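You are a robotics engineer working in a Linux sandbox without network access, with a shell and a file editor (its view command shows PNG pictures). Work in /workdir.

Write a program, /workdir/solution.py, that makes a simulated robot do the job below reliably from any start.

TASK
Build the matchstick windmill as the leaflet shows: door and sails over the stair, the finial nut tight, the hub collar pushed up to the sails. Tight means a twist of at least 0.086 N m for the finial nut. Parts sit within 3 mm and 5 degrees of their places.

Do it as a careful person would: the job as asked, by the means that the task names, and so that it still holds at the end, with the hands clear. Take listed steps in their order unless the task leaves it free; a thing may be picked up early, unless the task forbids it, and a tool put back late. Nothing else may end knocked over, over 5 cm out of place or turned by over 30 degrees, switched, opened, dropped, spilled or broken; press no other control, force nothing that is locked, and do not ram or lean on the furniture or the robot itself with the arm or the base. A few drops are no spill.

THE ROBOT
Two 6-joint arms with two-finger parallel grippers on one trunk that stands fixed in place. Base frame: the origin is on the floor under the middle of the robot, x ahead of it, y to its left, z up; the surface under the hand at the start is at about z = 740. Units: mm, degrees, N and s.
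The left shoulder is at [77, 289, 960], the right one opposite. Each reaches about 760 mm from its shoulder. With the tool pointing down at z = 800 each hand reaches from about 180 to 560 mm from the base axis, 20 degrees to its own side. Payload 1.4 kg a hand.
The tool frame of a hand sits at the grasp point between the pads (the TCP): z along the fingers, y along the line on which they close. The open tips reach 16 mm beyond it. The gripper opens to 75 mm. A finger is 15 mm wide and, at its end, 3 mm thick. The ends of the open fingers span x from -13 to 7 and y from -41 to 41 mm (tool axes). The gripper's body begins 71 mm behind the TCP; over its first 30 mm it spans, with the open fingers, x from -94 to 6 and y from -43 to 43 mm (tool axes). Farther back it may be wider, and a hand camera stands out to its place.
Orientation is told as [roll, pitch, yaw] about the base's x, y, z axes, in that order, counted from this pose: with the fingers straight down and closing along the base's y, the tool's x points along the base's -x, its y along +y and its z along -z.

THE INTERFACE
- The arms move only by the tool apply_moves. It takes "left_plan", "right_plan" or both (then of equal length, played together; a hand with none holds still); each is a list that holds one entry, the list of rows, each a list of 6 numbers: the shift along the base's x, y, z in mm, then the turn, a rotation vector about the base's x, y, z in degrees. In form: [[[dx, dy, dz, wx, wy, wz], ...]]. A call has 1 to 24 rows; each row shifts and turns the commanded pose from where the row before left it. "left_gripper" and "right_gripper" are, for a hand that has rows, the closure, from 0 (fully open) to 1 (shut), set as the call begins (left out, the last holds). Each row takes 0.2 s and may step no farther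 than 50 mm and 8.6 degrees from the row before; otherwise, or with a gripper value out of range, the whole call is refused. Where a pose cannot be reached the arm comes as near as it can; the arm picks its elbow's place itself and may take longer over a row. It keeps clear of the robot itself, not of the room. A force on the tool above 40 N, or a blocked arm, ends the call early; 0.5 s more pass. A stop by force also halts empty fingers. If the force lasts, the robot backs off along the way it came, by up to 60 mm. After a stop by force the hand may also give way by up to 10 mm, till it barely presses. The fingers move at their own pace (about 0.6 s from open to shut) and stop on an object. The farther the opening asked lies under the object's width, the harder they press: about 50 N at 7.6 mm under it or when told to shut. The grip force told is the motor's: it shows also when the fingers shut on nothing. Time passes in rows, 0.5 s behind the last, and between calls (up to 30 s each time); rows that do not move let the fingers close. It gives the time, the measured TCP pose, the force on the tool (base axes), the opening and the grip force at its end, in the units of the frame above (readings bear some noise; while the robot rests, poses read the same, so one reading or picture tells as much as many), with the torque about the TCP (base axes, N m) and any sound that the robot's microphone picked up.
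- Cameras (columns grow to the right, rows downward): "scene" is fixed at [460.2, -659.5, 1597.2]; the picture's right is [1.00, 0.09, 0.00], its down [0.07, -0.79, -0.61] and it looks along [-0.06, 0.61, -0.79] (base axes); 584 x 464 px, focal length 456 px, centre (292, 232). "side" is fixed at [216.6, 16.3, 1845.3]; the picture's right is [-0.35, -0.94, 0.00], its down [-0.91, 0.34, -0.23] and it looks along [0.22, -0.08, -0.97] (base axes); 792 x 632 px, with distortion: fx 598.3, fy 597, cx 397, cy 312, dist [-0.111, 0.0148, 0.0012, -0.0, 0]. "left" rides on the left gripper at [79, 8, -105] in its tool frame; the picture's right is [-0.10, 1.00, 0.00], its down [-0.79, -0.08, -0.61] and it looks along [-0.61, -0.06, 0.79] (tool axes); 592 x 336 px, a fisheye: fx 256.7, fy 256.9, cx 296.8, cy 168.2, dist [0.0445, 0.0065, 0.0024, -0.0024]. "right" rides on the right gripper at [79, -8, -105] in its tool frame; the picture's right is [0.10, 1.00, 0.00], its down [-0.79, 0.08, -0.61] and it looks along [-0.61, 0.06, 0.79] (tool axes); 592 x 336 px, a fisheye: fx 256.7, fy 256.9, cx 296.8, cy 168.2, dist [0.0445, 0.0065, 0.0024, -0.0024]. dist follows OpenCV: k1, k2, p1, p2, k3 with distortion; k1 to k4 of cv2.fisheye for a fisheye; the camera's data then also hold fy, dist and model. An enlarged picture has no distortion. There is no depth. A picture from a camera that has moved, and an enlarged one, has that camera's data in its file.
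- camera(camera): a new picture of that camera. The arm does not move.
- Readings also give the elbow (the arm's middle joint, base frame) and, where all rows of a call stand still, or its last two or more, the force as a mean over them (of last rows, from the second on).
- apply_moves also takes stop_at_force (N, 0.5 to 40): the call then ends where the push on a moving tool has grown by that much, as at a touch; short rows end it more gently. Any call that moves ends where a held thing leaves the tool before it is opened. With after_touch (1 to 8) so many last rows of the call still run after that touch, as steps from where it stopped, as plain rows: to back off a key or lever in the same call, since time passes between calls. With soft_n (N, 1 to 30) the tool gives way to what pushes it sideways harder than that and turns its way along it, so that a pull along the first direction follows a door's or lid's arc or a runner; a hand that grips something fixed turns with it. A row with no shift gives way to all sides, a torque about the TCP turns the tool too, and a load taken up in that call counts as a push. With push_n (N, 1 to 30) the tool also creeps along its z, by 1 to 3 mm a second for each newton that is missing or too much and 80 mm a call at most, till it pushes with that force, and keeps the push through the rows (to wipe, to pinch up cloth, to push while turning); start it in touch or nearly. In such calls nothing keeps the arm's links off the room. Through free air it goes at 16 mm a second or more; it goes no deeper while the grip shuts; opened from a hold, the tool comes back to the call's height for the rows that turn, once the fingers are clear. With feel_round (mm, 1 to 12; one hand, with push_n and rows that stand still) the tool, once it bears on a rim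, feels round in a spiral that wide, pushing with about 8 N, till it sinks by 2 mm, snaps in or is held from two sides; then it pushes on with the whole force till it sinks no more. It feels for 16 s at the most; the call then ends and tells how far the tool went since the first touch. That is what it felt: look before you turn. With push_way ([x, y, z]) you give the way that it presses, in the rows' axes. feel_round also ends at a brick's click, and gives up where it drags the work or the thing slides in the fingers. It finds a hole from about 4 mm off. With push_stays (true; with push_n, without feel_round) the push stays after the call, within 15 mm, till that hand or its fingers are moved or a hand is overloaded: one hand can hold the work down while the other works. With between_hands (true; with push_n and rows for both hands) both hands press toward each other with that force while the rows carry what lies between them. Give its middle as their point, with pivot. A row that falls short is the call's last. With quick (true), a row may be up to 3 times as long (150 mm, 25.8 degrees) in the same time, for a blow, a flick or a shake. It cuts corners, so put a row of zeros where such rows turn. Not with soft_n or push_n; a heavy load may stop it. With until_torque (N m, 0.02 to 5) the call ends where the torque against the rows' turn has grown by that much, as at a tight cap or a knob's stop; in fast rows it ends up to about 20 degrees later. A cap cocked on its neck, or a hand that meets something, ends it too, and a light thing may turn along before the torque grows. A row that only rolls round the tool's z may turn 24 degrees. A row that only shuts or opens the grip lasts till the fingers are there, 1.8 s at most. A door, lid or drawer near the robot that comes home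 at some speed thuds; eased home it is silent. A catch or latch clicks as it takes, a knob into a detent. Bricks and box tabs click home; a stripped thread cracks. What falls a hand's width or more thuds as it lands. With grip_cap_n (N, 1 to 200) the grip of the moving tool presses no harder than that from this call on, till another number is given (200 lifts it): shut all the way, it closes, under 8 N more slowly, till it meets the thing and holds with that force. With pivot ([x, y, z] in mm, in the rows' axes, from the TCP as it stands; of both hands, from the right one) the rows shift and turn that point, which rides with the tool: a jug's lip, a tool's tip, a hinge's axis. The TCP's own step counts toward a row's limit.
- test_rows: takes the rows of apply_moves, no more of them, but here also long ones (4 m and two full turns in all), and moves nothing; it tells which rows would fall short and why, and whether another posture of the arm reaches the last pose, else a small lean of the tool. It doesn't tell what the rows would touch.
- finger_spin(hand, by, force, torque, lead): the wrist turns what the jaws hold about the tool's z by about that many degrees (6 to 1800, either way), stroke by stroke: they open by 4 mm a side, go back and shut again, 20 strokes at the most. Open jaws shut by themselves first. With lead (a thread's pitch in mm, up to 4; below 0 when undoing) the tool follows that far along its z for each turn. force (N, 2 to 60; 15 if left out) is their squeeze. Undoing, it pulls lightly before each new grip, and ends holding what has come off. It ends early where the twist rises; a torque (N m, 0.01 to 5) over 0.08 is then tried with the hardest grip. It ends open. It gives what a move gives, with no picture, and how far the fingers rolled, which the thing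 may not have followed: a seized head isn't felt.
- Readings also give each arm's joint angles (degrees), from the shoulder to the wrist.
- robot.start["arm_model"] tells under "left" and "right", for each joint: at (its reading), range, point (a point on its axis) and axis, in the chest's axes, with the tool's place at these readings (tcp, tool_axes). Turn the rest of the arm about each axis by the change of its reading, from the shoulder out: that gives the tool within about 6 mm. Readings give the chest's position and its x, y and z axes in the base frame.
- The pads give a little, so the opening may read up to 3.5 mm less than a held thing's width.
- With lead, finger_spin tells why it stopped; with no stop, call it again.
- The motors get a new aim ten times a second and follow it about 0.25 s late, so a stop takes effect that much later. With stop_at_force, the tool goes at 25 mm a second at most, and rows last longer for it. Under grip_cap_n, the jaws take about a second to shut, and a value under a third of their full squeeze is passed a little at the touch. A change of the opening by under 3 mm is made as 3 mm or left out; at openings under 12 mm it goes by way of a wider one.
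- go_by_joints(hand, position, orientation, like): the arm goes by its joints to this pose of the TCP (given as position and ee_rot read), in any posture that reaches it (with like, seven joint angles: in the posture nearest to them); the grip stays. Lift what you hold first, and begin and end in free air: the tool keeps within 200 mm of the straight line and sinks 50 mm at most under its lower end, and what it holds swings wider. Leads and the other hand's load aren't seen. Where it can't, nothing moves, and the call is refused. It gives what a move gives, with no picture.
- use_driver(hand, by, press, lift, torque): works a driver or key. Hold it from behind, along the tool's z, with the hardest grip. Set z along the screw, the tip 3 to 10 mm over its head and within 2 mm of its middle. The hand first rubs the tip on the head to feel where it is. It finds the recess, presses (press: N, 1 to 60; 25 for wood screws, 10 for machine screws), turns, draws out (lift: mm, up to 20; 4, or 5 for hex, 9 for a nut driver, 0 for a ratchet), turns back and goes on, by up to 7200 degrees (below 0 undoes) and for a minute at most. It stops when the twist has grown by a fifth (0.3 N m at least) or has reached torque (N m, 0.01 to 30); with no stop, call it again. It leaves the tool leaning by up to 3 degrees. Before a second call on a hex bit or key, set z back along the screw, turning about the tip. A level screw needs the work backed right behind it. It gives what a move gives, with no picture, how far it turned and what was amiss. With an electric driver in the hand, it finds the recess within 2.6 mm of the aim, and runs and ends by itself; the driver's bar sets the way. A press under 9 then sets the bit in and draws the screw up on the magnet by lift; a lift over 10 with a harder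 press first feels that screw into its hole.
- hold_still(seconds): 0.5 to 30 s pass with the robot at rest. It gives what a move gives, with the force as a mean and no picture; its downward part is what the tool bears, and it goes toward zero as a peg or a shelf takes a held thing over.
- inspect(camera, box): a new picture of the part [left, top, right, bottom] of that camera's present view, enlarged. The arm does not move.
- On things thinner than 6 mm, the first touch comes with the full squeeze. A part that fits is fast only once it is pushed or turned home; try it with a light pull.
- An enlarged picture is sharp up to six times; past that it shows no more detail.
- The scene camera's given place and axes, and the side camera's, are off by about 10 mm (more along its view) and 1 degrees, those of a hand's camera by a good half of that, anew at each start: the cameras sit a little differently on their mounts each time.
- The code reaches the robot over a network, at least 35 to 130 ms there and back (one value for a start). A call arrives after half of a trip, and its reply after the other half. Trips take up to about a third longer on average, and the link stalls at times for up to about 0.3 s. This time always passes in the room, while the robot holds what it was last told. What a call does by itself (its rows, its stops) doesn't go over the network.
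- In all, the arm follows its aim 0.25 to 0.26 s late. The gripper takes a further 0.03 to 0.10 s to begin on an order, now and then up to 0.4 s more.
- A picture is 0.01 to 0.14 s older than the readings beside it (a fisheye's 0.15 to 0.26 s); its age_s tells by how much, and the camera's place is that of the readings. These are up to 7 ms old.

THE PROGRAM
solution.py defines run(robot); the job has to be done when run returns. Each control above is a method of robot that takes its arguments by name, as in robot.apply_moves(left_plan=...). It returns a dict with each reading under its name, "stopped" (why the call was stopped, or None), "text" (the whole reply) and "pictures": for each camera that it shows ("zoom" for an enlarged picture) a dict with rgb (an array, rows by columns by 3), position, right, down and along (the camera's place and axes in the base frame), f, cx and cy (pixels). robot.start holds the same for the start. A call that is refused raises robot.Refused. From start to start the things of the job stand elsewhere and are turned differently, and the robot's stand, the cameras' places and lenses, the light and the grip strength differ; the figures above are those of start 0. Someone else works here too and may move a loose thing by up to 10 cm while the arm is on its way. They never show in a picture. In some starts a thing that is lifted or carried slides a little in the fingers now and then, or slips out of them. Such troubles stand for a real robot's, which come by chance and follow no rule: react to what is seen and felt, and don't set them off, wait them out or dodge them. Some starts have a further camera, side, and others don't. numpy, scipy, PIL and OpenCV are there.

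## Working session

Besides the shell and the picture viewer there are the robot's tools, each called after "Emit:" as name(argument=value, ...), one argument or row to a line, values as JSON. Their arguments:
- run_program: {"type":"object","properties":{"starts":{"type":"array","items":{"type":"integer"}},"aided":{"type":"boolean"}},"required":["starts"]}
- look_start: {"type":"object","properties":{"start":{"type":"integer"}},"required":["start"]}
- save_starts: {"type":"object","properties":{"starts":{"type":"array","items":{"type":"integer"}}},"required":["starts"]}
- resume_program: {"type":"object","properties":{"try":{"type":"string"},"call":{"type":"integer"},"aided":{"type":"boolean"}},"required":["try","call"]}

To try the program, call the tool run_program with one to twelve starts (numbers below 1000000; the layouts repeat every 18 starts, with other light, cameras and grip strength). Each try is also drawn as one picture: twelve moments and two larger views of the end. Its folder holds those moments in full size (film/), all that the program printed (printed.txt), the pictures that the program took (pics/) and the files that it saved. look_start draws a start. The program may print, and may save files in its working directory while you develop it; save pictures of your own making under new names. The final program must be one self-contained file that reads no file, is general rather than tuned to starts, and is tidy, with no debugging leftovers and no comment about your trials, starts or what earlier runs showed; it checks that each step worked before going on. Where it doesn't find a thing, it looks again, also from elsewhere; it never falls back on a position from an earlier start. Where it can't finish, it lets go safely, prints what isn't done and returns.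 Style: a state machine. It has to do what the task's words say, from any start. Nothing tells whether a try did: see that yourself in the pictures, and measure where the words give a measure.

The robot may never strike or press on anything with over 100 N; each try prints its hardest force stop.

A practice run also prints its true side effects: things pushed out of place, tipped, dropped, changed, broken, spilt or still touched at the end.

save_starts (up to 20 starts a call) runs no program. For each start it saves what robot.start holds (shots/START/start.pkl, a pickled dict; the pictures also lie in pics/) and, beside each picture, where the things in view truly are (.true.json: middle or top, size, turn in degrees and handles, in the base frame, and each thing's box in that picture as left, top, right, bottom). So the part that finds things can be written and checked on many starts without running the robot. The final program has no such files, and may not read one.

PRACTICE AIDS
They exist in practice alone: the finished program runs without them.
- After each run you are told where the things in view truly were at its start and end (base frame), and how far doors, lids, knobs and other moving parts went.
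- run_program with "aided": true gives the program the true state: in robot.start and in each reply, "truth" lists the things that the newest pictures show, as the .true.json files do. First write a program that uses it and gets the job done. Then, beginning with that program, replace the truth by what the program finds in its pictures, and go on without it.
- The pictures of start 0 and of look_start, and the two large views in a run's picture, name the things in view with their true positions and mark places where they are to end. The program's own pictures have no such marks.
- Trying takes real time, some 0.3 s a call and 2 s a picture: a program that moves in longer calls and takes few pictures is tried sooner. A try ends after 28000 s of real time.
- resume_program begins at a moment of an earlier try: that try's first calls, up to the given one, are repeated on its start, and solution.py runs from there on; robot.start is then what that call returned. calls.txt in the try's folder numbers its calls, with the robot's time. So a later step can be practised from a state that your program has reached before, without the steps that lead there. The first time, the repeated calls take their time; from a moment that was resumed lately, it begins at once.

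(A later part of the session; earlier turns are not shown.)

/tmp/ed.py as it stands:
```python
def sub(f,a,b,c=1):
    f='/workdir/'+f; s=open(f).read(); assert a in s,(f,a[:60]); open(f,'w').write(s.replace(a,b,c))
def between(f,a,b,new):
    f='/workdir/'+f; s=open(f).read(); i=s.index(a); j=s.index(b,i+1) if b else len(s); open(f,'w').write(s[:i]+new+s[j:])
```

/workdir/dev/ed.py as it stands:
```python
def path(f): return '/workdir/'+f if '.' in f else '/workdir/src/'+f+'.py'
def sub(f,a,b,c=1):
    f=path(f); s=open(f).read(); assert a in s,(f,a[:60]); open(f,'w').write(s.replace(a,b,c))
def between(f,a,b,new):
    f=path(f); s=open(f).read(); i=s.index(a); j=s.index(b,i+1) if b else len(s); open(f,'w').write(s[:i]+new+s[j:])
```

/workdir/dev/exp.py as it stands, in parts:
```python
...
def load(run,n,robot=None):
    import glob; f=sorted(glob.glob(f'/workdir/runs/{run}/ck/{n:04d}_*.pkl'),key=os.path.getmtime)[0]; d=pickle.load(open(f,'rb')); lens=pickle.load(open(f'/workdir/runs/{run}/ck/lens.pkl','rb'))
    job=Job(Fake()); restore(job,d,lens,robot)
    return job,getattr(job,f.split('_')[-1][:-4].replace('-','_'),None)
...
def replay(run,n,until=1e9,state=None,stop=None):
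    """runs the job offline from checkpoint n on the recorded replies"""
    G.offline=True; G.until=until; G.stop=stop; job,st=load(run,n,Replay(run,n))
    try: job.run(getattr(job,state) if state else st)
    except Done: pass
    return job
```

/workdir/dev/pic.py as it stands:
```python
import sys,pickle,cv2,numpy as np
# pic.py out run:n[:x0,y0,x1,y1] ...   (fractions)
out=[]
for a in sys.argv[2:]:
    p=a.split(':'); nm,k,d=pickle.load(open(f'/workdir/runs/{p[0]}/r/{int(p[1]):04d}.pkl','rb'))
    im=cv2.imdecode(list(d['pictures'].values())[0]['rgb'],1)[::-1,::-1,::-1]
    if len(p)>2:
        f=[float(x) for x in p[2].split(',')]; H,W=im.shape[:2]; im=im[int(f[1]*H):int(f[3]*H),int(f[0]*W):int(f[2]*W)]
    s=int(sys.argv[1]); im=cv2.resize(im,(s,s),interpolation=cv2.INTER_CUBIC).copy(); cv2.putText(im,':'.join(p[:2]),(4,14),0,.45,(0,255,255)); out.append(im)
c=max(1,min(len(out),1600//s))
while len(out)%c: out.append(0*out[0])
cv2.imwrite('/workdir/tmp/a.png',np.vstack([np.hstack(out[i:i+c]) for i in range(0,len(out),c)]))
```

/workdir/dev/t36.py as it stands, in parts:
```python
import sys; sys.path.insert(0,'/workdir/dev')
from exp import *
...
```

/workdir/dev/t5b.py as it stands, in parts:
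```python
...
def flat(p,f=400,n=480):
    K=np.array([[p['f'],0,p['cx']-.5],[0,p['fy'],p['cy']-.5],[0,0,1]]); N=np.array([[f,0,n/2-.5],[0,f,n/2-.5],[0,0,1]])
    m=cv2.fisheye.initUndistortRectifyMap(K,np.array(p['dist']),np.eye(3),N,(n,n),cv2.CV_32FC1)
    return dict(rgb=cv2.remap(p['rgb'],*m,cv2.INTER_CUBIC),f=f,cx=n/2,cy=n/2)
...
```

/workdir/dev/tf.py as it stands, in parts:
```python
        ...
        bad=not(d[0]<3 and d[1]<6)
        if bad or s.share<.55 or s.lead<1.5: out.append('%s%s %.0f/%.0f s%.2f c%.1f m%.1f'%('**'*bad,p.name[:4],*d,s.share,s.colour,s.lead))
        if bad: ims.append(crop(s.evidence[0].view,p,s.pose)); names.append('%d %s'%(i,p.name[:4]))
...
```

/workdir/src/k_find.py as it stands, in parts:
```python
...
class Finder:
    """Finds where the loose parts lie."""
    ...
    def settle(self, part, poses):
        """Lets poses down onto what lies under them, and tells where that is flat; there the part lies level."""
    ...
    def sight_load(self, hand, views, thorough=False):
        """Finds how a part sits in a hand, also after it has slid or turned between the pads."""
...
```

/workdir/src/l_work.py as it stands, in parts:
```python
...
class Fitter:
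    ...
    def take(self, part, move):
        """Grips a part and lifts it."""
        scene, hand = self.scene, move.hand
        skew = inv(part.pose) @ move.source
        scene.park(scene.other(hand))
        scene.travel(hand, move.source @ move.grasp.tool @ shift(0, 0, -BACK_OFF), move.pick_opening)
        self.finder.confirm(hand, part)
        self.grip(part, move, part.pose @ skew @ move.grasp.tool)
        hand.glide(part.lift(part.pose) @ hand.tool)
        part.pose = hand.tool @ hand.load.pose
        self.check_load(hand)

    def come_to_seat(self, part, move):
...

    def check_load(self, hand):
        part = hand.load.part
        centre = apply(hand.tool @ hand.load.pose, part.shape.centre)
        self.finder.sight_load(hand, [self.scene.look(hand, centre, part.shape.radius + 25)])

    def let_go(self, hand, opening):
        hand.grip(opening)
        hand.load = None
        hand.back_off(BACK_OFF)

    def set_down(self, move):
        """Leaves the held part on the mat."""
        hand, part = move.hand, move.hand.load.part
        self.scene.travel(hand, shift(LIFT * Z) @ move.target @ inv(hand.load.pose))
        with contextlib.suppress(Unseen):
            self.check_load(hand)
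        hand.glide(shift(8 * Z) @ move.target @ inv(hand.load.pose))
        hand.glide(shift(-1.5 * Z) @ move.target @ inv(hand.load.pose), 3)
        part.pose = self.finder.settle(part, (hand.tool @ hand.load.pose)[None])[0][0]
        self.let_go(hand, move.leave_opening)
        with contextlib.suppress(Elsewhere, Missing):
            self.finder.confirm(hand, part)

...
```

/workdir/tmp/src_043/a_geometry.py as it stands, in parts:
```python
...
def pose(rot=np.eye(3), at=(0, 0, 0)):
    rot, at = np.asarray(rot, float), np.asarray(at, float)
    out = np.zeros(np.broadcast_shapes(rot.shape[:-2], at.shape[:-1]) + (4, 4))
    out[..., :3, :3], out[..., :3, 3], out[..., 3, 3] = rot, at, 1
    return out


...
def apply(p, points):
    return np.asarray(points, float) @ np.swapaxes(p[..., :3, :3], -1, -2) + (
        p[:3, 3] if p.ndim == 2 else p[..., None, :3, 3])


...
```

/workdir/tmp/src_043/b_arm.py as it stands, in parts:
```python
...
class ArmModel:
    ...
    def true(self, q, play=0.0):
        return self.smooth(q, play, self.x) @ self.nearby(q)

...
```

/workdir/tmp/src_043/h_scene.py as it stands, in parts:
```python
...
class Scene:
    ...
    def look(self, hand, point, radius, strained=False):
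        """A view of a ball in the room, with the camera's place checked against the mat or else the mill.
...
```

Emit:
resume_program(
  try="043_start45",
  call=773,
)

```text
start 45: the program ran to its end; ended at 1732 s after 98 calls; force stops 0; side effects: none; picture: runs/046_start45/film.png
truly, at the start (base frame, mm): door tier middle [572.0, 264.0, 772.0], turned -95.0 degrees; wide tier middle [349.0, 492.0, 772.0], turned 97.0 degrees; mill gallery middle [572.0, 448.0, 766.0], turned -14.0 degrees; medium tier middle [442.0, 549.0, 772.0], turned -89.0 degrees; narrow tier middle [368.0, 343.0, 772.0], turned 170.0 degrees; door stair middle [494.0, 430.0, 758.0], turned 172.0 degrees; mill head middle [613.0, -209.0, 781.0], turned -179.0 degrees; mill roof middle [467.0, -81.0, 763.0], turned 69.0 degrees; tail vane middle [543.0, -235.0, 778.0], turned -90.0 degrees; wind shaft middle [401.0, -10.0, 760.0], turned -90.0 degrees; sail arm middle [398.0, 19.0, 764.0], turned 176.0 degrees; sail arm middle [374.0, -145.0, 818.0], turned -174.0 degrees; hub collar middle [374.0, -240.0, 763.0], turned -90.0 degrees; finial nut middle [595.0, 95.0, 761.0], turned -141.0 degrees; rubbing cork middle [319.0, -432.0, 771.0], turned -90.0 degrees; burnisher middle [389.0, -432.0, 779.0], turned -90.0 degrees
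truly, at the end (base frame, mm): door tier middle [499.0, 130.0, 784.0], turned -92.0 degrees; wide tier middle [499.0, 130.0, 814.0], turned 90.0 degrees; mill gallery middle [499.0, 131.0, 838.0], turned -90.0 degrees; medium tier middle [499.0, 131.0, 862.0], turned -180.0 degrees; narrow tier middle [500.0, 131.0, 892.0], turned 180.0 degrees; door stair middle [451.0, 131.0, 770.0], turned -90.0 degrees; mill head middle [507.0, 131.0, 931.0], turned -91.0 degrees; mill roof middle [500.0, 131.0, 939.0], turned 91.0 degrees; tail vane middle [542.0, 131.0, 941.0], turned -91.0 degrees; wind shaft middle [456.0, 132.0, 916.0], turned -91.0 degrees; sail arm middle [450.0, 132.0, 915.0], turned 89.0 degrees; sail arm middle [443.0, 132.0, 915.0], turned -1.0 degrees; hub collar middle [434.0, 132.0, 914.0], turned 88.0 degrees; finial nut middle [500.0, 131.0, 962.0], turned 98.0 degrees; rubbing cork middle [319.0, -432.0, 771.0], turned -90.0 degrees; burnisher middle [389.0, -432.0, 779.0], turned -90.0 degrees
setback: the hub collar is not where it was
setback: the hub collar is not seen in the hand
the windmill is built
calls 871 218s
```

```bash
cd /workdir; cut -c1-200 runs/046_start45/log.txt | sed -n '9,200p' | grep -v "^[0-9]*  joint"
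```

```text
778 == recover hub collar 25s
780 == locate hub collar 26s
784  seen hub collar [ -64. -316.   11.] up [-0.0, 1.0, 0.0] s0.78 c0.9 lead 2.0 n1
788  seen hub collar [ -64.5 -316.    11. ] up [0.0, 1.0, 0.0] s0.84 c1.1 lead 3.1 n2
788 == make_room hub collar 41s
788 == plan hub collar 41s
788  plan RL cost 20.7 w 22 open 38 38 lean 10 q [ 35.  37. 105.  36.  79. -79.]
788 == take hub collar 43s
794  confirm [0.7 0.5 -0.0|-0.0 -0.0 1.0] s0.87 c0.7 cam 0.72/47
796  missed [-0.1 0.2 0.7|0.1 0.0 0.1]
797  closed 21.3 22
799  load [0.6 0.0 -1.0|-0.1 -1.4 0.3] s0.57 c-1.0 n5 cam 0.78/73
799 !! the hub collar is not seen in the hand sight_load<check_load<take<take<run
799 == recover hub collar 62s
801 == plan hub collar 63s
801  plan RL cost 22.0 w 22 open None 38 lean 10 q [ 35.  37. 105.  36.  79. -79.]
801 == set_down hub collar 65s
805  load [-0.4 0.6 -0.9|-0.0 0.0 -0.0] s0.74 c0.6 n1 cam 0.85/60
810  confirm [2.1 -0.0 0.0|-0.0 -0.0 0.3] s0.84 c1.2 cam 0.78/50
810 == locate hub collar 81s
810 == make_room hub collar 81s
810 == plan hub collar 81s
810  plan L cost 5.0 w 22 open 38 38 lean 51 q [ 32.   3. 127.   5. 114.  16.]
810 == take hub collar 81s
816  confirm [-0.5 -0.8 -0.0|-0.0 0.0 -0.7] s0.92 c0.5 cam 0.77/23
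818  missed [-0.3 0.1 1.4|0.0 -0.1 0.1]
819  closed 21.1 22
822  load [0.3 -0.3 -0.2|1.9 1.1 -0.1] s0.82 c-1.6 n5 cam 1.00/20
822 == plan hub collar 98s
822  plan L cost 0.5 w 22 open None 38 lean 53 q [ 33.   2. 130.   2. 115.  16.]
822 == present hub collar 98s
827  load [-0.1 0.2 0.3|0.0 -1.8 0.2] s0.79 c1.0 n1 cam 0.00/0 0.85/279
827   rel [-13.0 -2.3 -1.1|-0.0 -0.1 0.5]
827 == join hub collar 111s
830   rel [-5.1 -0.7 -2.9|0.2 0.7 -0.3]
834  peck 3.9 [-0.1 -0.4  0. ]
836   rel* [4.9 -0.6 0.6|-1.2 -5.4 0.3]
836  entered 4.9 0.9
839   rel* [12.0 -0.5 -0.2|-0.0 2.0 0.2]
839  push 4.0 0.5 [-2.9  1.8  0.1]
839 == let_go hub collar 148s
844  seat 3.9 aside 1.5 abs [-2.8 0.9 -3.4|1.0 -2.4 0.3]
844 == nudge hub collar 160s
850  seat 3.6 aside 1.7 abs [-2.1 1.0 -3.5|0.3 -2.7 -0.6]
857  seat 0.5 aside 1.7 abs [1.6 3.1 -3.4|0.2 -2.3 -1.0]
858 == accept hub collar 188s
858 == inspect hub collar 188s
864  mill sta 0.7/2.5(0.9) doo 0.3/2.0(0.9) wid 0.5/1.4(1.0) gal 0.9/0.4(0.7) med 1.1/0.3(1.0) nar 1.4/0.5(1.0) hea 1.1/1.5(0.8) roo 2.2/0.5(0.8) fin 1.4/3.6(0.7) tai 0.7/4.2(0.7) win 2.7/2.6(0.9) red
864  yaws [-1.9  1.2  0.4  0.2 -0.2 -1.4]
869  seat -0.0 aside 2.1 abs [1.3 2.1 -3.0|-0.4 -2.4 -1.8]
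869 == finish hub collar 213s
```

View /workdir/runs/046_start45/film.png

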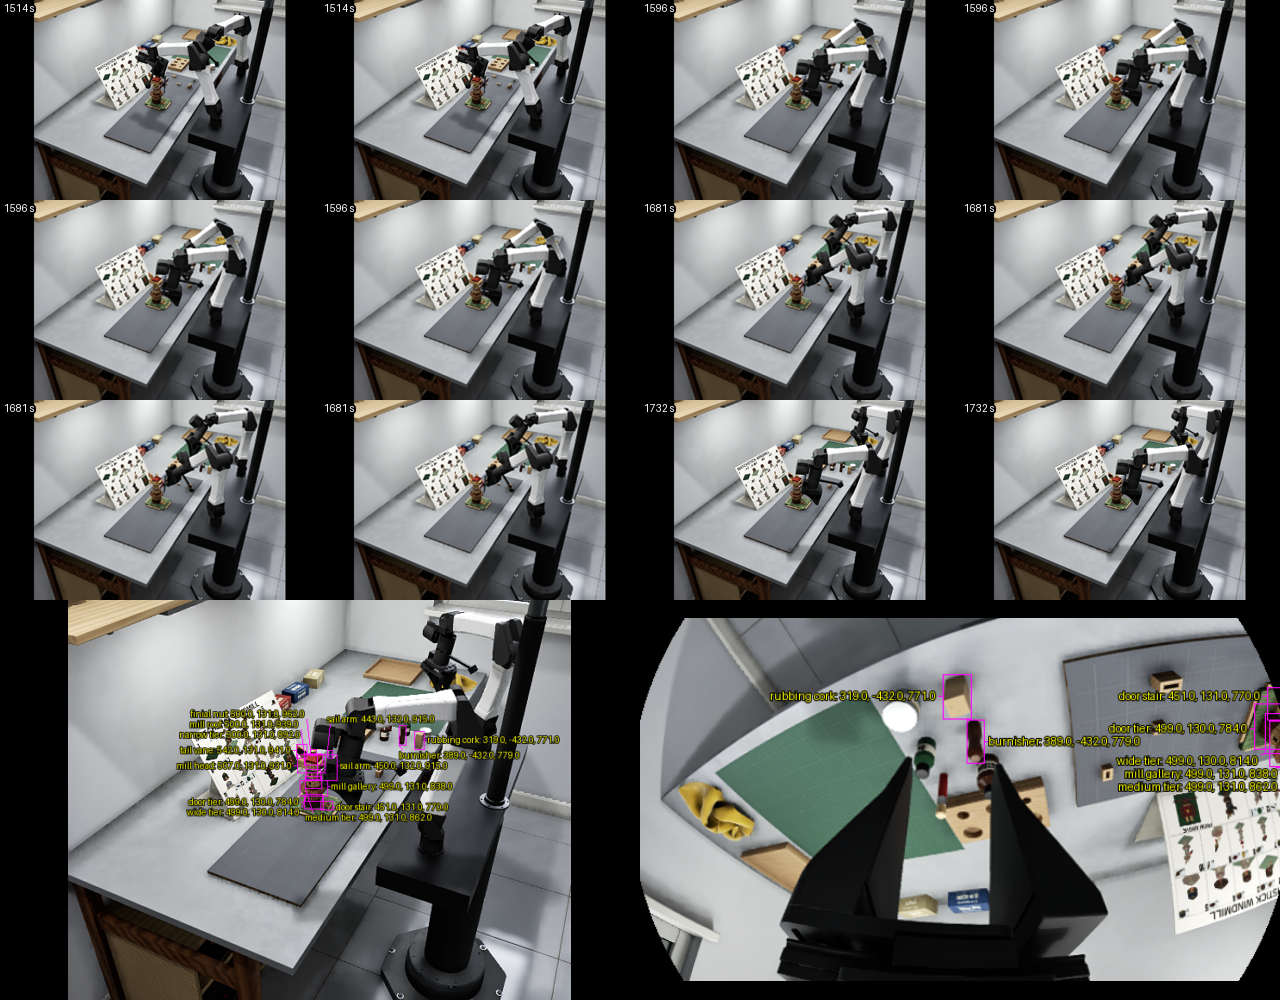

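```bash
cd /workdir; ls start0/pics shots/0 shots/0/pics; python3 - <<'E'
import json,glob
for f in sorted(glob.glob('/workdir/shots/0/pics/*scene*.true.json')+glob.glob('/workdir/shots/0/*scene*.true.json'))[:1]:
    d=json.load(open(f)); print(type(d), (list(d)[:5] if isinstance(d,dict) else len(d)))
    T=d['things'] if isinstance(d,dict) and 'things' in d else d
    ks=set()
    for t in T: ks|=set(t)
    print(ks); print([ (t.get('name'),t.get('size')) for t in T])
E
```

```text
shots/0:
pics
start.pkl

shots/0/pics:
000_left.json
000_left.png
000_left.true.json
000_right.json
000_right.png
000_right.true.json
000_scene.json
000_scene.png
000_scene.true.json
000_side.json
000_side.png
000_side.true.json

start0/pics:
000_left.json
000_left.png
000_right.json
000_right.png
000_scene.json
000_scene.png
000_side.json
000_side.png
<class 'dict'> ['time_s', 'things']
{'foot_top_z', 'yaw', 'box', 'size', 'name', 'centre', 'tilt'}
[('door tier', [60.0, 60.0, 41.0]), ('wide tier', [55.0, 55.0, 41.0]), ('mill gallery', [84.0, 84.0, 29.0]), ('medium tier', [49.0, 49.0, 41.0]), ('narrow tier', [44.0, 44.0, 41.0]), ('door stair', [24.0, 32.0, 13.0]), ('mill head', [40.0, 75.0, 58.0]), ('mill roof', [44.0, 44.0, 22.0]), ('tail vane', [5.0, 34.0, 53.0]), ('wind shaft', [16.0, 16.0, 65.0]), ('sail arm', [132.0, 7.0, 24.0]), ('sail arm', [132.0, 7.0, 24.0]), ('hub collar', [22.0, 22.0, 12.0]), ('finial nut', [18.0, 18.0, 25.0]), ('rubbing cork', [26.0, 26.0, 62.0]), ('burnisher', [22.0, 22.0, 78.0])]
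```

View /workdir/start0/pics/000_side.png

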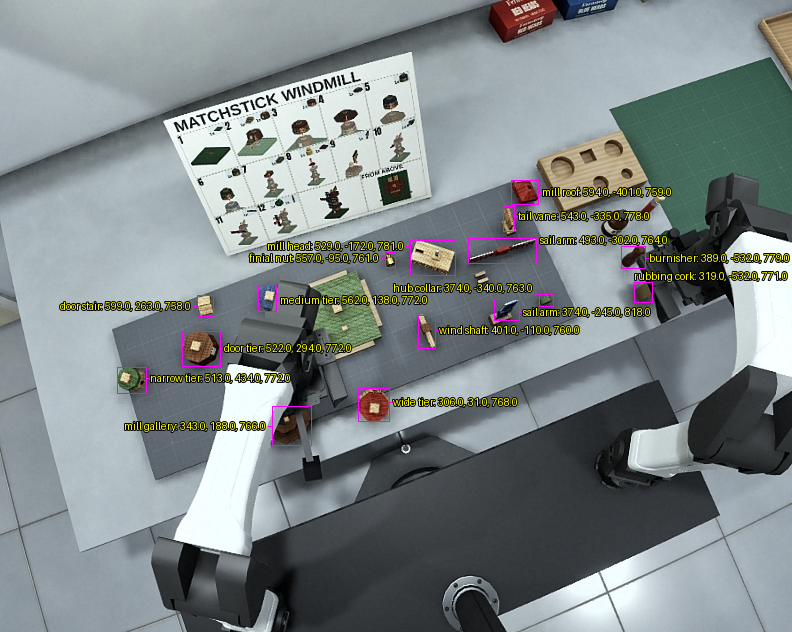

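```bash
cd /workdir; cat > /tmp/e1.py <<'E'
import sys; sys.path.insert(0,'/workdir/dev')
from ed import *
sub('l_work','''        with contextlib.suppress(Unseen):
            self.check_load(hand)
''','''        self.check_load(hand)
''')
between('l_work','    def check_load(self, hand):','    def let_go','''    def check_load(self, hand):
        """Refines how a part sits in the hand, if the hand's own camera shows it well enough."""
        part = hand.load.part
        centre = apply(hand.tool @ hand.load.pose, part.shape.centre)
        with contextlib.suppress(Unseen):
            self.finder.sight_load(hand, [self.scene.look(hand, centre, part.shape.radius + 25)])

''')
E
python3 /tmp/e1.py; grep -H '!!' runs/04[01]_*/log.txt | sed 's/runs.//; s/.log.txt//' | cut -c1-150 | awk '{k=$0; sub(/^[^ ]* /,"",k); c[k]++; if(c[k]==1){o[++n]=k; f[k]=$1}} END{for(i=1;i<=n;i++) print c[o[i]], f[o[i]], o[i]}'
```

```text
4 040_start18:657 !! the tail vane does not go on enter<join<run
2 040_start18:881 !! the wind shaft is not seen on its seat let_go<run
1 040_start18:916 !! the red sail is not seen in the hand sight_load<check_load<take<take<run
2 040_start18:945 !! the red sail and its seat are not seen well measure<push_home<join<run
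1 040_start18:1077 !! the blue sail and its seat are not seen well measure<push_home<join<run
1 040_start18:1132 !! the blue sail is not seen on its seat let_go<run
2 040_start18:1190 !! the hub collar and its seat are not seen well measure<push_home<join<run
1 040_start19:669 !! the tail vane is not seen on its seat let_go<run
8 040_start19:686 !! no hand can take the tail vane to its place plan<to_seat<plan<run
1 040_start22:131 !! the right arm fell short run<follow<travel<take<take
2 040_start22:139 !! the wide tier is not where it was confirm<take<take<run
1 040_start22:180 !! it found no way there; nothing moved _answer<call<call<reset<run
5 040_start22:180 !! it found no way there; nothing moved _answer<call<call<reset<get_clear
1 040_start23:294 !! the right arm was stopped: stopped in row 6 (right hand): the held thing left the tool; the commanded pose is now the measured one 
1 040_start23:883 !! the tail vane does not go home push_home<join<run
2 040_start23:889 !! the tail vane is not seen in the hand sight_load<check_load<set_down<recover<run
3 040_start23:903 !! the tail vane and its seat are not seen well measure<enter<join<run
9 040_start24:57 !! no hand can take the stair to its place plan<to_seat<plan<run
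1 040_start27:336 !! the finial nut lies otherwise than was thought confirm<take<take<run
1 040_start27:660 !! the fingers have not closed on the wind shaft as they should close_on<grip<take<take<run
2 040_start27:667 !! the wind shaft lies otherwise than was thought confirm<take<take<run
6 040_start27:669 !! no hand can take the wind shaft to its place plan<to_seat<plan<run
1 041_start36:173 !! the left arm was stopped: stopped in row 6 (left hand): the held thing left the tool; the commanded pose is now the measured one ru
9 041_start36:185 !! the gallery is not where it was examine<locate<run
1 041_start38:60 !! the stair lies otherwise than was thought confirm<take<take<run
3 041_start38:410 !! the left hand finds no place to look from go_to_best<watch<present<present<run
5 041_start38:716 !! something keeps the fingers from the wind shaft grip<take<take<run
1 041_start38:852 !! something keeps the fingers from the red sail grip<take<take<run
3 041_start40:133 !! the right hand finds no place to look from go_to_best<watch<present<present<run
1 041_start40:837 !! the hub collar is not where it was confirm<take<take<run
2 041_start40:977 !! the hub collar does not go on enter<join<run
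1 041_start40:990 !! the hub collar is not where it was confirm<set_down<recover<run
2 041_start40:1093 !! the hub collar is not to be found search<locate<run
1 041_start40:1297 !! the wind shaft is not to be found search<locate<run
1 041_start41:767 !! the red sail is not seen on its seat let_go<run
4 041_start41:875 !! the red sail is not where it was examine<locate<run
4 041_start41:1032 !! the wind shaft does not go on enter<join<run
1 041_start41:1096 !! the right arm finds no free way route<travel<park<face_seat<locate
1 041_start41:1170 !! the gallery is not where it was grip_on_seat<press_home<run
1 041_start42:945 !! the hub collar is not seen in the hand sight_load<check_load<take<take<run
1 041_start42:953 !! the hub collar and its seat are not seen well measure<present<present<run
1 041_start42:978 !! the hub collar does not slide on push_home<join<run
1 041_start42:1023 !! the hub collar is not seen in the hand sight_load<measure<push_home<join<run
2 041_start42:1033 !! the hub collar is not seen in the hand sight_load<measure<present<present<run
1 041_start42:1049 !! the hub collar is not seen in the hand sight_load<check_load<set_down<recover<run
3 041_start42:1076 !! the hub collar is not seen on its seat let_go<run
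1 041_start42:1260 !! the wind shaft is not where it was examine<locate<run
1 041_start45:332 !! the finial nut is not seen in the hand sight_load<check_load<take<take<run
1 041_start45:1045 !! the wind shaft and its seat are not seen well measure<present<present<run
1 041_start45:1398 !! the hub collar and its seat are not seen well measure<push_home<press_home<run
```

```bash
cd /workdir; export OMP_NUM_THREADS=1 OPENBLAS_NUM_THREADS=1; awk '$1>=160 && $1<=215' runs/041_start36/log.txt | cut -c1-170 | head -50; ls runs/041_start36/o | awk -F_ '$1>=165 && $1<=215' | tr '\n' ' '; cat dev/t33.py; awk '$1>=120 && $1<=150' runs/041_start40/log.txt | cut -c1-170 | grep -v joint
```

```text
163  joint own [0.2 0.8 -0.2|0.3 -0.7 0.4] 0.86 par [-0.5 1.0 0.1|0.4 0.3 -0.0] 0.98 
163  seat -0.3 aside 0.5 abs [0.7 0.2 -0.1|0.2 -0.7 0.3]
163 == locate gallery 360s
163 == make_room gallery 360s
163 == plan gallery 360s
163  plan L cost 2.2 w 49 open 65 65 lean 30 q [ 31.  38.  87.  23.  82. -11.]
163 == take gallery 360s
168  confirm [0.2 -0.2 -0.0|-0.1 0.0 -0.0] s0.81 c1.7 cam 0.92/455
169  missed [-2.6 -0.3 0.1|0.2 -0.2 0.3]
170  closed 48.3 49
172  load [-2.1 1.2 -1.2|0.1 0.9 0.1] s0.63 c2.0 n1 cam 0.90/264
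172 == plan gallery 373s
172  plan L cost 0.0 w 49 open None 65 lean 31 q [ 31.  37.  88.  21.  82. -11.]
172 == present gallery 374s
173   <apply_moves> stopped in row 6 (left hand): the held thing left the tool; the commanded pose is now the measured one
173 !! the left arm was stopped: stopped in row 6 (left hand): the held thing left the tool; the commanded pose is now the measured one run<follow<travel<present<present
173 == recover gallery 377s
176 == locate gallery 379s
180  joint own [-1.4 -0.0 0.7|-0.0 0.9 -0.7] 0.06 par [-0.3 -0.1 0.2|-0.0 0.6 -0.2] 0.91 
183  seen gallery [-45.  109.5  14.5] up [-0.0, -0.0, 1.0] s0.59 c2.2 lead 0.6 n1
185 !! the gallery is not where it was examine<locate<run
185 == recover gallery 400s
187 == locate gallery 403s
191  joint own [1.2 0.2 0.2|-0.5 3.4 -0.6] 0.09 par [0.0 -0.0 0.0|-0.2 0.0 -0.1] 0.92 
194  seen gallery [-45.  109.5  14.5] up [0.0, 0.0, 1.0] s0.62 c2.2 lead 1.3 n1
196 !! the gallery is not where it was examine<locate<run
196 == recover gallery 425s
198 == review gallery 427s
203  mill sta 0.2/0.4(1.0) doo 0.4/0.4(1.0) wid 0.3/0.6(0.9) cam 0.92/351 0.94/352
203 == locate gallery 437s
208  joint own [1.2 0.3 1.3|0.8 -1.0 -2.4] 0.08 par [-0.1 0.0 0.1|0.0 0.3 -0.0] 0.94 
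211  seen gallery [-47.8 108.6  21.9] up [0.1, -0.01, 0.99] s0.84 c2.3 lead 26.3 n1
215 !! the gallery is not where it was examine<locate<run
215 == recover gallery 463s
0168_confirm_gall.jpg 0172_load0_gall.jpg 0180_joint0_gall.jpg 0180_joint1_gall.jpg 0183_seen_gall.jpg 0191_joint0_gall.jpg 0191_joint1_gall.jpg 0194_seen_gall.jpg 0203_mill0.jpg 0203_mill1.jpg 0208_joint0_gall.jpg 0208_joint1_gall.jpg 0211_seen_gall.jpg from exp import *
G.pics=len(sys.argv)>4
replay(sys.argv[1],int(sys.argv[2]),int(sys.argv[3]))
121  seat 0.2 aside 0.4 abs [-0.2 -0.3 0.2|-0.3 0.2 -0.7]
121 == locate wide tier 279s
121 == make_room wide tier 279s
121 == plan wide tier 279s
121  plan L cost 2.1 w 53 open 69 69 lean 20 q [ 51.  47.  81.  56. 110. -85.]
121 == take wide tier 279s
127  confirm [-0.3 -0.5 -0.0|-0.5 0.2 -0.1] s1.00 c1.8 cam 0.86/65
128  missed [-0.3 0.7 -0.2|-0.1 -0.1 0.1]
129  closed 52.9 53
131  load [0.1 0.4 0.9|0.2 0.5 -0.0] s0.88 c0.9 n1 cam 0.79/196
131 == plan wide tier 296s
131  plan L cost 0.6 w 53 open None 69 lean 19 q [ 51.  47.  81.  56. 110. -85.]
131 == present wide tier 296s
133 !! the right hand finds no place to look from go_to_best<watch<present<present<run
133 == recover wide tier 311s
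135 == plan wide tier 316s
135  plan L cost 0.6 w 53 open None 69 lean 19 q [ 51.  47.  81.  56. 110. -85.]
135 == present wide tier 316s
136 !! the right hand finds no place to look from go_to_best<watch<present<present<run
136 == recover wide tier 322s
138 == plan wide tier 327s
138  plan L cost 6.6 w 53 open None 69 lean 19 q [ 51.  47.  81.  56. 110. -85.]
138 == present wide tier 327s
139 !! the right hand finds no place to look from go_to_best<watch<present<present<run
139 == recover wide tier 333s
143  load [0.3 -0.2 0.2|-0.1 -0.2 0.2] s0.98 c2.2 n1 cam 0.77/225
148  confirm [0.3 0.2 -0.0|0.0 0.0 -0.1] s0.97 c2.2 cam 0.81/130
148 == review wide tier 353s
```

```bash
cd /workdir; export OMP_NUM_THREADS=1 OPENBLAS_NUM_THREADS=1; python3 dev/pic.py 400 041_start36:183 041_start36:185 041_start36:211 041_start36:215; awk '$1>=215 && $1<=330' runs/041_start36/log.txt | grep -E "seen|!!|plan |confirm" | cut -c1-150; sed -n '/^def replay/,$p' dev/exp.py
```

```text
215 !! the gallery is not where it was examine<locate<run
224  seen gallery [-47.6 109.   21.3] up [0.08, 0.06, 0.99] s0.75 c2.4 lead 12.2 n1
227 !! the gallery is not where it was examine<locate<run
236  seen gallery [-44.4 110.1  14.5] up [-0.0, -0.0, 1.0] s0.52 c2.2 lead 0.5 n1
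238 !! the gallery is not where it was examine<locate<run
253  seen gallery [-45.  109.6  14.5] up [-0.0, -0.0, 1.0] s0.59 c2.2 lead 1.3 n1
255 !! the gallery is not where it was examine<locate<run
264  seen gallery [-45.2 110.   14.6] up [0.0, 0.0, 1.0] s0.50 c2.3 lead 1.0 n1
266 !! the gallery is not where it was examine<locate<run
275  seen gallery [-47.1 109.7  19.6] up [-0.07, 0.07, 1.0] s0.77 c2.4 lead 11.5 n1
278  seen gallery [-46.6 111.1  18.2] up [0.1, 0.0, 1.0] s0.86 c1.9 lead 76.0 n2
278 == plan gallery 587s
278  plan L cost 2.3 w 49 open 65 65 lean 30 q [ 31.  38.  86.  23.  81. -11.]
281  confirm [0.1 0.1 0.0|-0.2 0.0 0.2] s0.78 c1.7 cam 0.90/355
285 == plan gallery 599s
285  plan L cost 0.0 w 49 open None 65 lean 34 q [ 29.  36.  90.  18.  77. -11.]
314 == plan medium tier 652s
314  plan L cost 1.7 w 47 open 63 63 lean 40 q [ 37.  33.  93.  17. 112.  32.]
318  confirm [-0.3 0.2 -0.1|-0.1 -0.1 -0.5] s0.91 c1.7 cam 0.93/156
322 == plan medium tier 663s
322  plan L cost 0.0 w 47 open None 63 lean 40 q [ 37.  33.  92.  19. 112.  32.]
def replay(run,n,until=1e9,state=None,stop=None):
    """runs the job offline from checkpoint n on the recorded replies"""
    G.offline=True; G.until=until; G.stop=stop; job,st=load(run,n,Replay(run,n))
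    try: job.run(getattr(job,state) if state else st)
    except Done: pass
    return job
```

View /workdir/tmp/a.png

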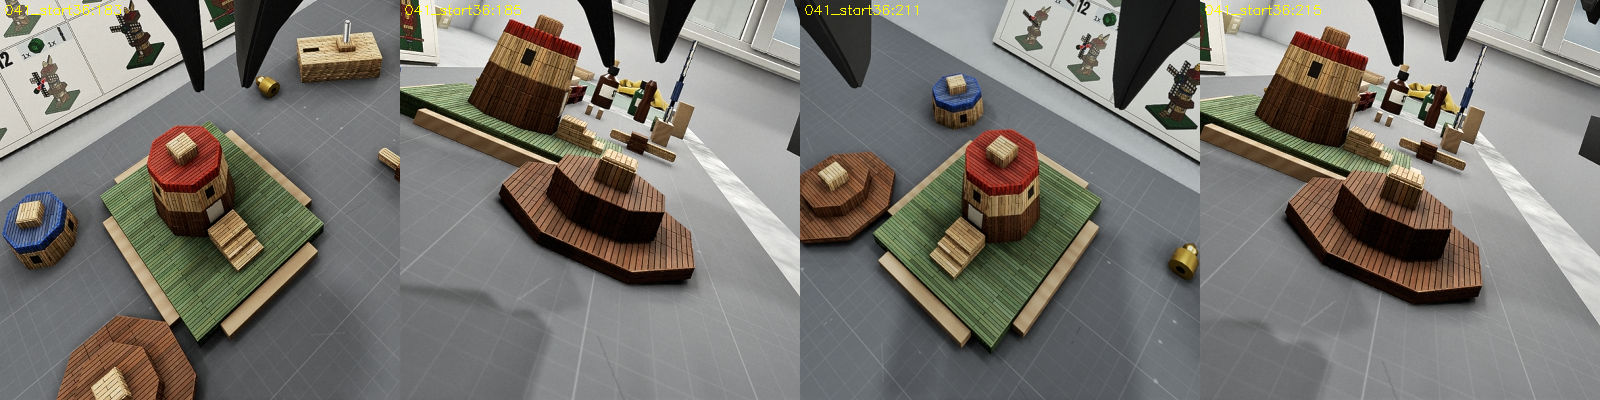

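```bash
cd /workdir; export OMP_NUM_THREADS=1 OPENBLAS_NUM_THREADS=1; grep -n "def ground_solids" -A 14 src/d_kit.py; grep -n "def holder_solids" -A 22 src/d_kit.py; cat > dev/t37.py <<'E'
from exp import *
import k_find
old=k_find.Finder.sight_resting
def sr(self,part,at,ev):
    s=old(self,part,at,ev); p,flat=self.settle(part,at[None]); b=self.scene.board.pose[:3,3]
    print('   ',len(ev),flat[0],(apply(p[0],part.shape.centre)-b).round(1),p[0][2,:3].round(2),'->',(apply(s.pose,part.shape.centre)-b).round(1),s.pose[2,:3].round(2),'s%.2f c%.1f m%.1f'%(s.share,s.colour,s.merit)); return s
k_find.Finder.sight_resting=sr
replay(sys.argv[1],int(sys.argv[2]),int(sys.argv[3]))
E
python3 dev/t37.py 041_start36 176 185 2>&1 | cut -c1-150 | tail -40
```

```text
86:def ground_solids():
87-    solids = [box(*GROUND_SIZE[:2], (0, 12), GREEN), peg(12, at=(10, 0)), peg(12, 9, 7, at=(-30, 0))]
88-    for sign in (-1, 1):
89-        solids += [box((sign * 68.5, sign * 77.5), 82, (0, 8), BEECH),
90-                   box(96, (sign * 58.5, sign * 67.5), (0, 8), BEECH)]
91-    return solids
92-
93-
94-def board_solids():
95-    """The board with its mat, and the table round it; the origin is the middle of the mat."""
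96-    return [box(*BOARD_SIZE, (-0.1, 0), MAT), box(*BOARD_SIZE, (-BOARD_THICKNESS, -0.1), RIM),
97-            box(900, 2000, (-40, -BOARD_THICKNESS), TABLE)]
98-
99-
100-def holder_solids():
100:def holder_solids():
101-    """The blocks on the board in which the sails and the vane come."""
102-    return [box((-109.4, -90.6), (-293.7, -256.3), (0, 26), BEECH),
103-            box((46, 74.4), (-374.4, -355.6), (0, 13), BEECH),
104-            box((-25, -18.5), (-285, -265), (0, 11.6), BEECH),
105-            box((-11, -4.5), (-285, -265), (0, 11.6), BEECH)]
106-
107-
108-# A finger's sections in the tool's frame, from its tip back: z, least x, inner and outer face.
109-FINGER = [(16, -6.9, 0.05, 2.6), (-9.8, -27.7, 0.75, 7.0), (-45.8, -64.2, 3.8, 21.7), (-62, -64.2, 3.8, 21.7)]
110-PALM = box((-96, 8), 92, (-200, -58), BLACK)
111-
112-
113-def finger_solids(opening):
114-    return [(np.array([(x, sign * (opening / 2 + y), z) for z, back, inner, outer in pair
115-                       for x in (back, 6) for y in (inner, outer)]), BLACK)
116-            for pair in itertools.pairwise(FINGER) for sign in (-1, 1)]
176 == locate gallery 10s
180  joint own [-1.4 -0.0 0.7|-0.0 0.9 -0.7] 0.06 par [-0.3 -0.1 0.2|-0.0 0.6 -0.2] 0.91 
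    1 True [-42.8 106.8  14.6] [-0. -0.  1.] -> [-45.  109.3  14.5] [-0. -0.  1.] s0.57 c2.2 m125.4
    1 True [-45.2 109.3  14.6] [-0.  0.  1.] -> [-45.  109.6  14.5] [-0. -0.  1.] s0.55 c2.2 m124.7
    1 True [-47.6 109.5  16. ] [ 0.5 -0.  -0.8] -> [-48.2 110.3  16. ] [ 0.5  0.  -0.8] s0.25 c1.8 m84.8
    1 True [-53.1 113.6  14.6] [ 0.  0. -1.] -> [-54.1 112.6  14.5] [ 0.  0. -1.] s0.17 c1.7 m91.8
    1 True [-45.  109.3  14.6] [-0.  0.  1.] -> [-45.  109.4  14.5] [-0.  0.  1.] s0.58 c2.2 m125.2
    1 True [-45.  109.3  14.6] [-0. -0. -1.] -> [-45.9 110.7  14.5] [-0. -0. -1.] s0.28 c1.0 m67.4
183  seen gallery [-45.  109.3  14.5] up [-0.0, -0.0, 1.0] s0.57 c2.2 lead 0.2 n1
    2 True [-45.5 109.9  14.6] [0. 0. 1.] -> [-45.4 109.4  14.7] [0. 0. 1.] s0.22 c2.0 m133.5
    2 True [-44.7 109.3  14.6] [0. 0. 1.] -> [-45.5 109.4  14.6] [-0. -0.  1.] s0.34 c2.0 m149.6
    2 True [-48.7 108.4  16. ] [ 0.5  0.  -0.8] -> [-48.8 109.5  16. ] [ 0.5  0.  -0.8] s0.15 c1.4 m72.0
    2 True [-55.5 109.5  14.6] [-0. -0. -1.] -> [-55.7 109.7  14.6] [ 0. -0. -1.] s0.13 c1.3 m69.6
    2 True [-45.9 109.8  14.6] [0. 0. 1.] -> [-45.1 109.6  14.6] [-0.  0.  1.] s0.35 c2.0 m151.4
    2 True [-45.5 112.5  14.6] [-0. -0.  1.] -> [-45.6 109.7  14.7] [ 0. -0.  1.] s0.33 c2.0 m149.0
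    2 True [-49.  108.7  16. ] [ 0.5 -0.  -0.8] -> [-48.8 109.4  16. ] [ 0.5  0.  -0.8] s0.15 c1.4 m72.2
    2 True [-45.8 113.6  14.6] [ 0.  0. -1.] -> [-46.3 113.6  14.6] [ 0.  0. -1.] s0.07 c0.9 m39.3
    2 True [-45.1 109.6  14.6] [0. 0. 1.] -> [-45.1 109.5  14.6] [0. 0. 1.] s0.34 c2.0 m150.9
    2 True [-45.  109.6  14.6] [ 0. -0. -1.] -> [-46.5 110.7  14.6] [-0. -0. -1.] s0.17 c0.9 m50.0
    2 True [-46.  108.8  14.6] [-0.  0.  1.] -> [-45.  109.5  14.6] [-0.  0.  1.] s0.34 c2.0 m150.4
    2 True [-47.6 107.8  14.6] [-0.  0.  1.] -> [-45.7 109.4  14.7] [-0.  0.  1.] s0.33 c2.0 m149.7
    2 True [-56.7 111.8  14.6] [-0. -0. -1.] -> [-56.7 111.6  14.6] [ 0.  0. -1.] s0.10 c1.4 m69.8
    2 False [-45.5 100.2  18.6] [ 0.6 -0.1 -0.8] -> [-45.7  99.9  18.5] [ 0.6 -0.1 -0.8] s0.15 c1.4 m65.2
    2 True [-44.6 108.9  14.6] [0. 0. 1.] -> [-45.1 109.5  14.7] [-0. -0.  1.] s0.37 c2.0 m152.6
    2 True [-47.2 107.9  14.6] [-0.  0.  1.] -> [-45.6 109.4  14.6] [ 0. -0.  1.] s0.33 c2.0 m148.8
    2 True [-56.4 115.7  14.6] [-0. -0. -1.] -> [-59.1 114.6  14.5] [ 0.  0. -1.] s0.11 c1.3 m59.2
    2 True [-47.3 113.8  16. ] [ 0.5 -0.  -0.8] -> [-47.8 112.1  16. ] [ 0.5 -0.  -0.8] s0.17 c1.3 m83.4
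    2 True [-45.1 109.5  14.6] [-0. -0.  1.] -> [-45.1 109.5  14.6] [-0. -0.  1.] s0.34 c2.0 m150.9
    2 True [-45.1 109.4  14.6] [ 0.  0. -1.] -> [-46.  110.7  14.7] [-0.  0. -1.] s0.19 c0.9 m49.5
    2 True [-44.  109.4  14.6] [ 0. -0.  1.] -> [-45.5 109.4  14.6] [-0. -0.  1.] s0.32 c2.0 m147.3
    2 True [-47.9 110.5  14.6] [ 0. -0.  1.] -> [-45.7 109.6  14.7] [ 0. -0.  1.] s0.34 c2.0 m150.2
    2 True [-48.9 108.3  16. ] [ 0.5  0.  -0.8] -> [-48.8 109.4  16. ] [ 0.5 -0.  -0.8] s0.14 c1.4 m71.3
    2 True [-55.4 110.2  14.6] [-0.  0. -1.] -> [-55.9 110.2  14.6] [ 0.  0. -1.] s0.10 c1.3 m66.7
setback: the gallery is not where it was
185 !! the gallery is not where it was examine<locate<run
185 == recover gallery 17s
```

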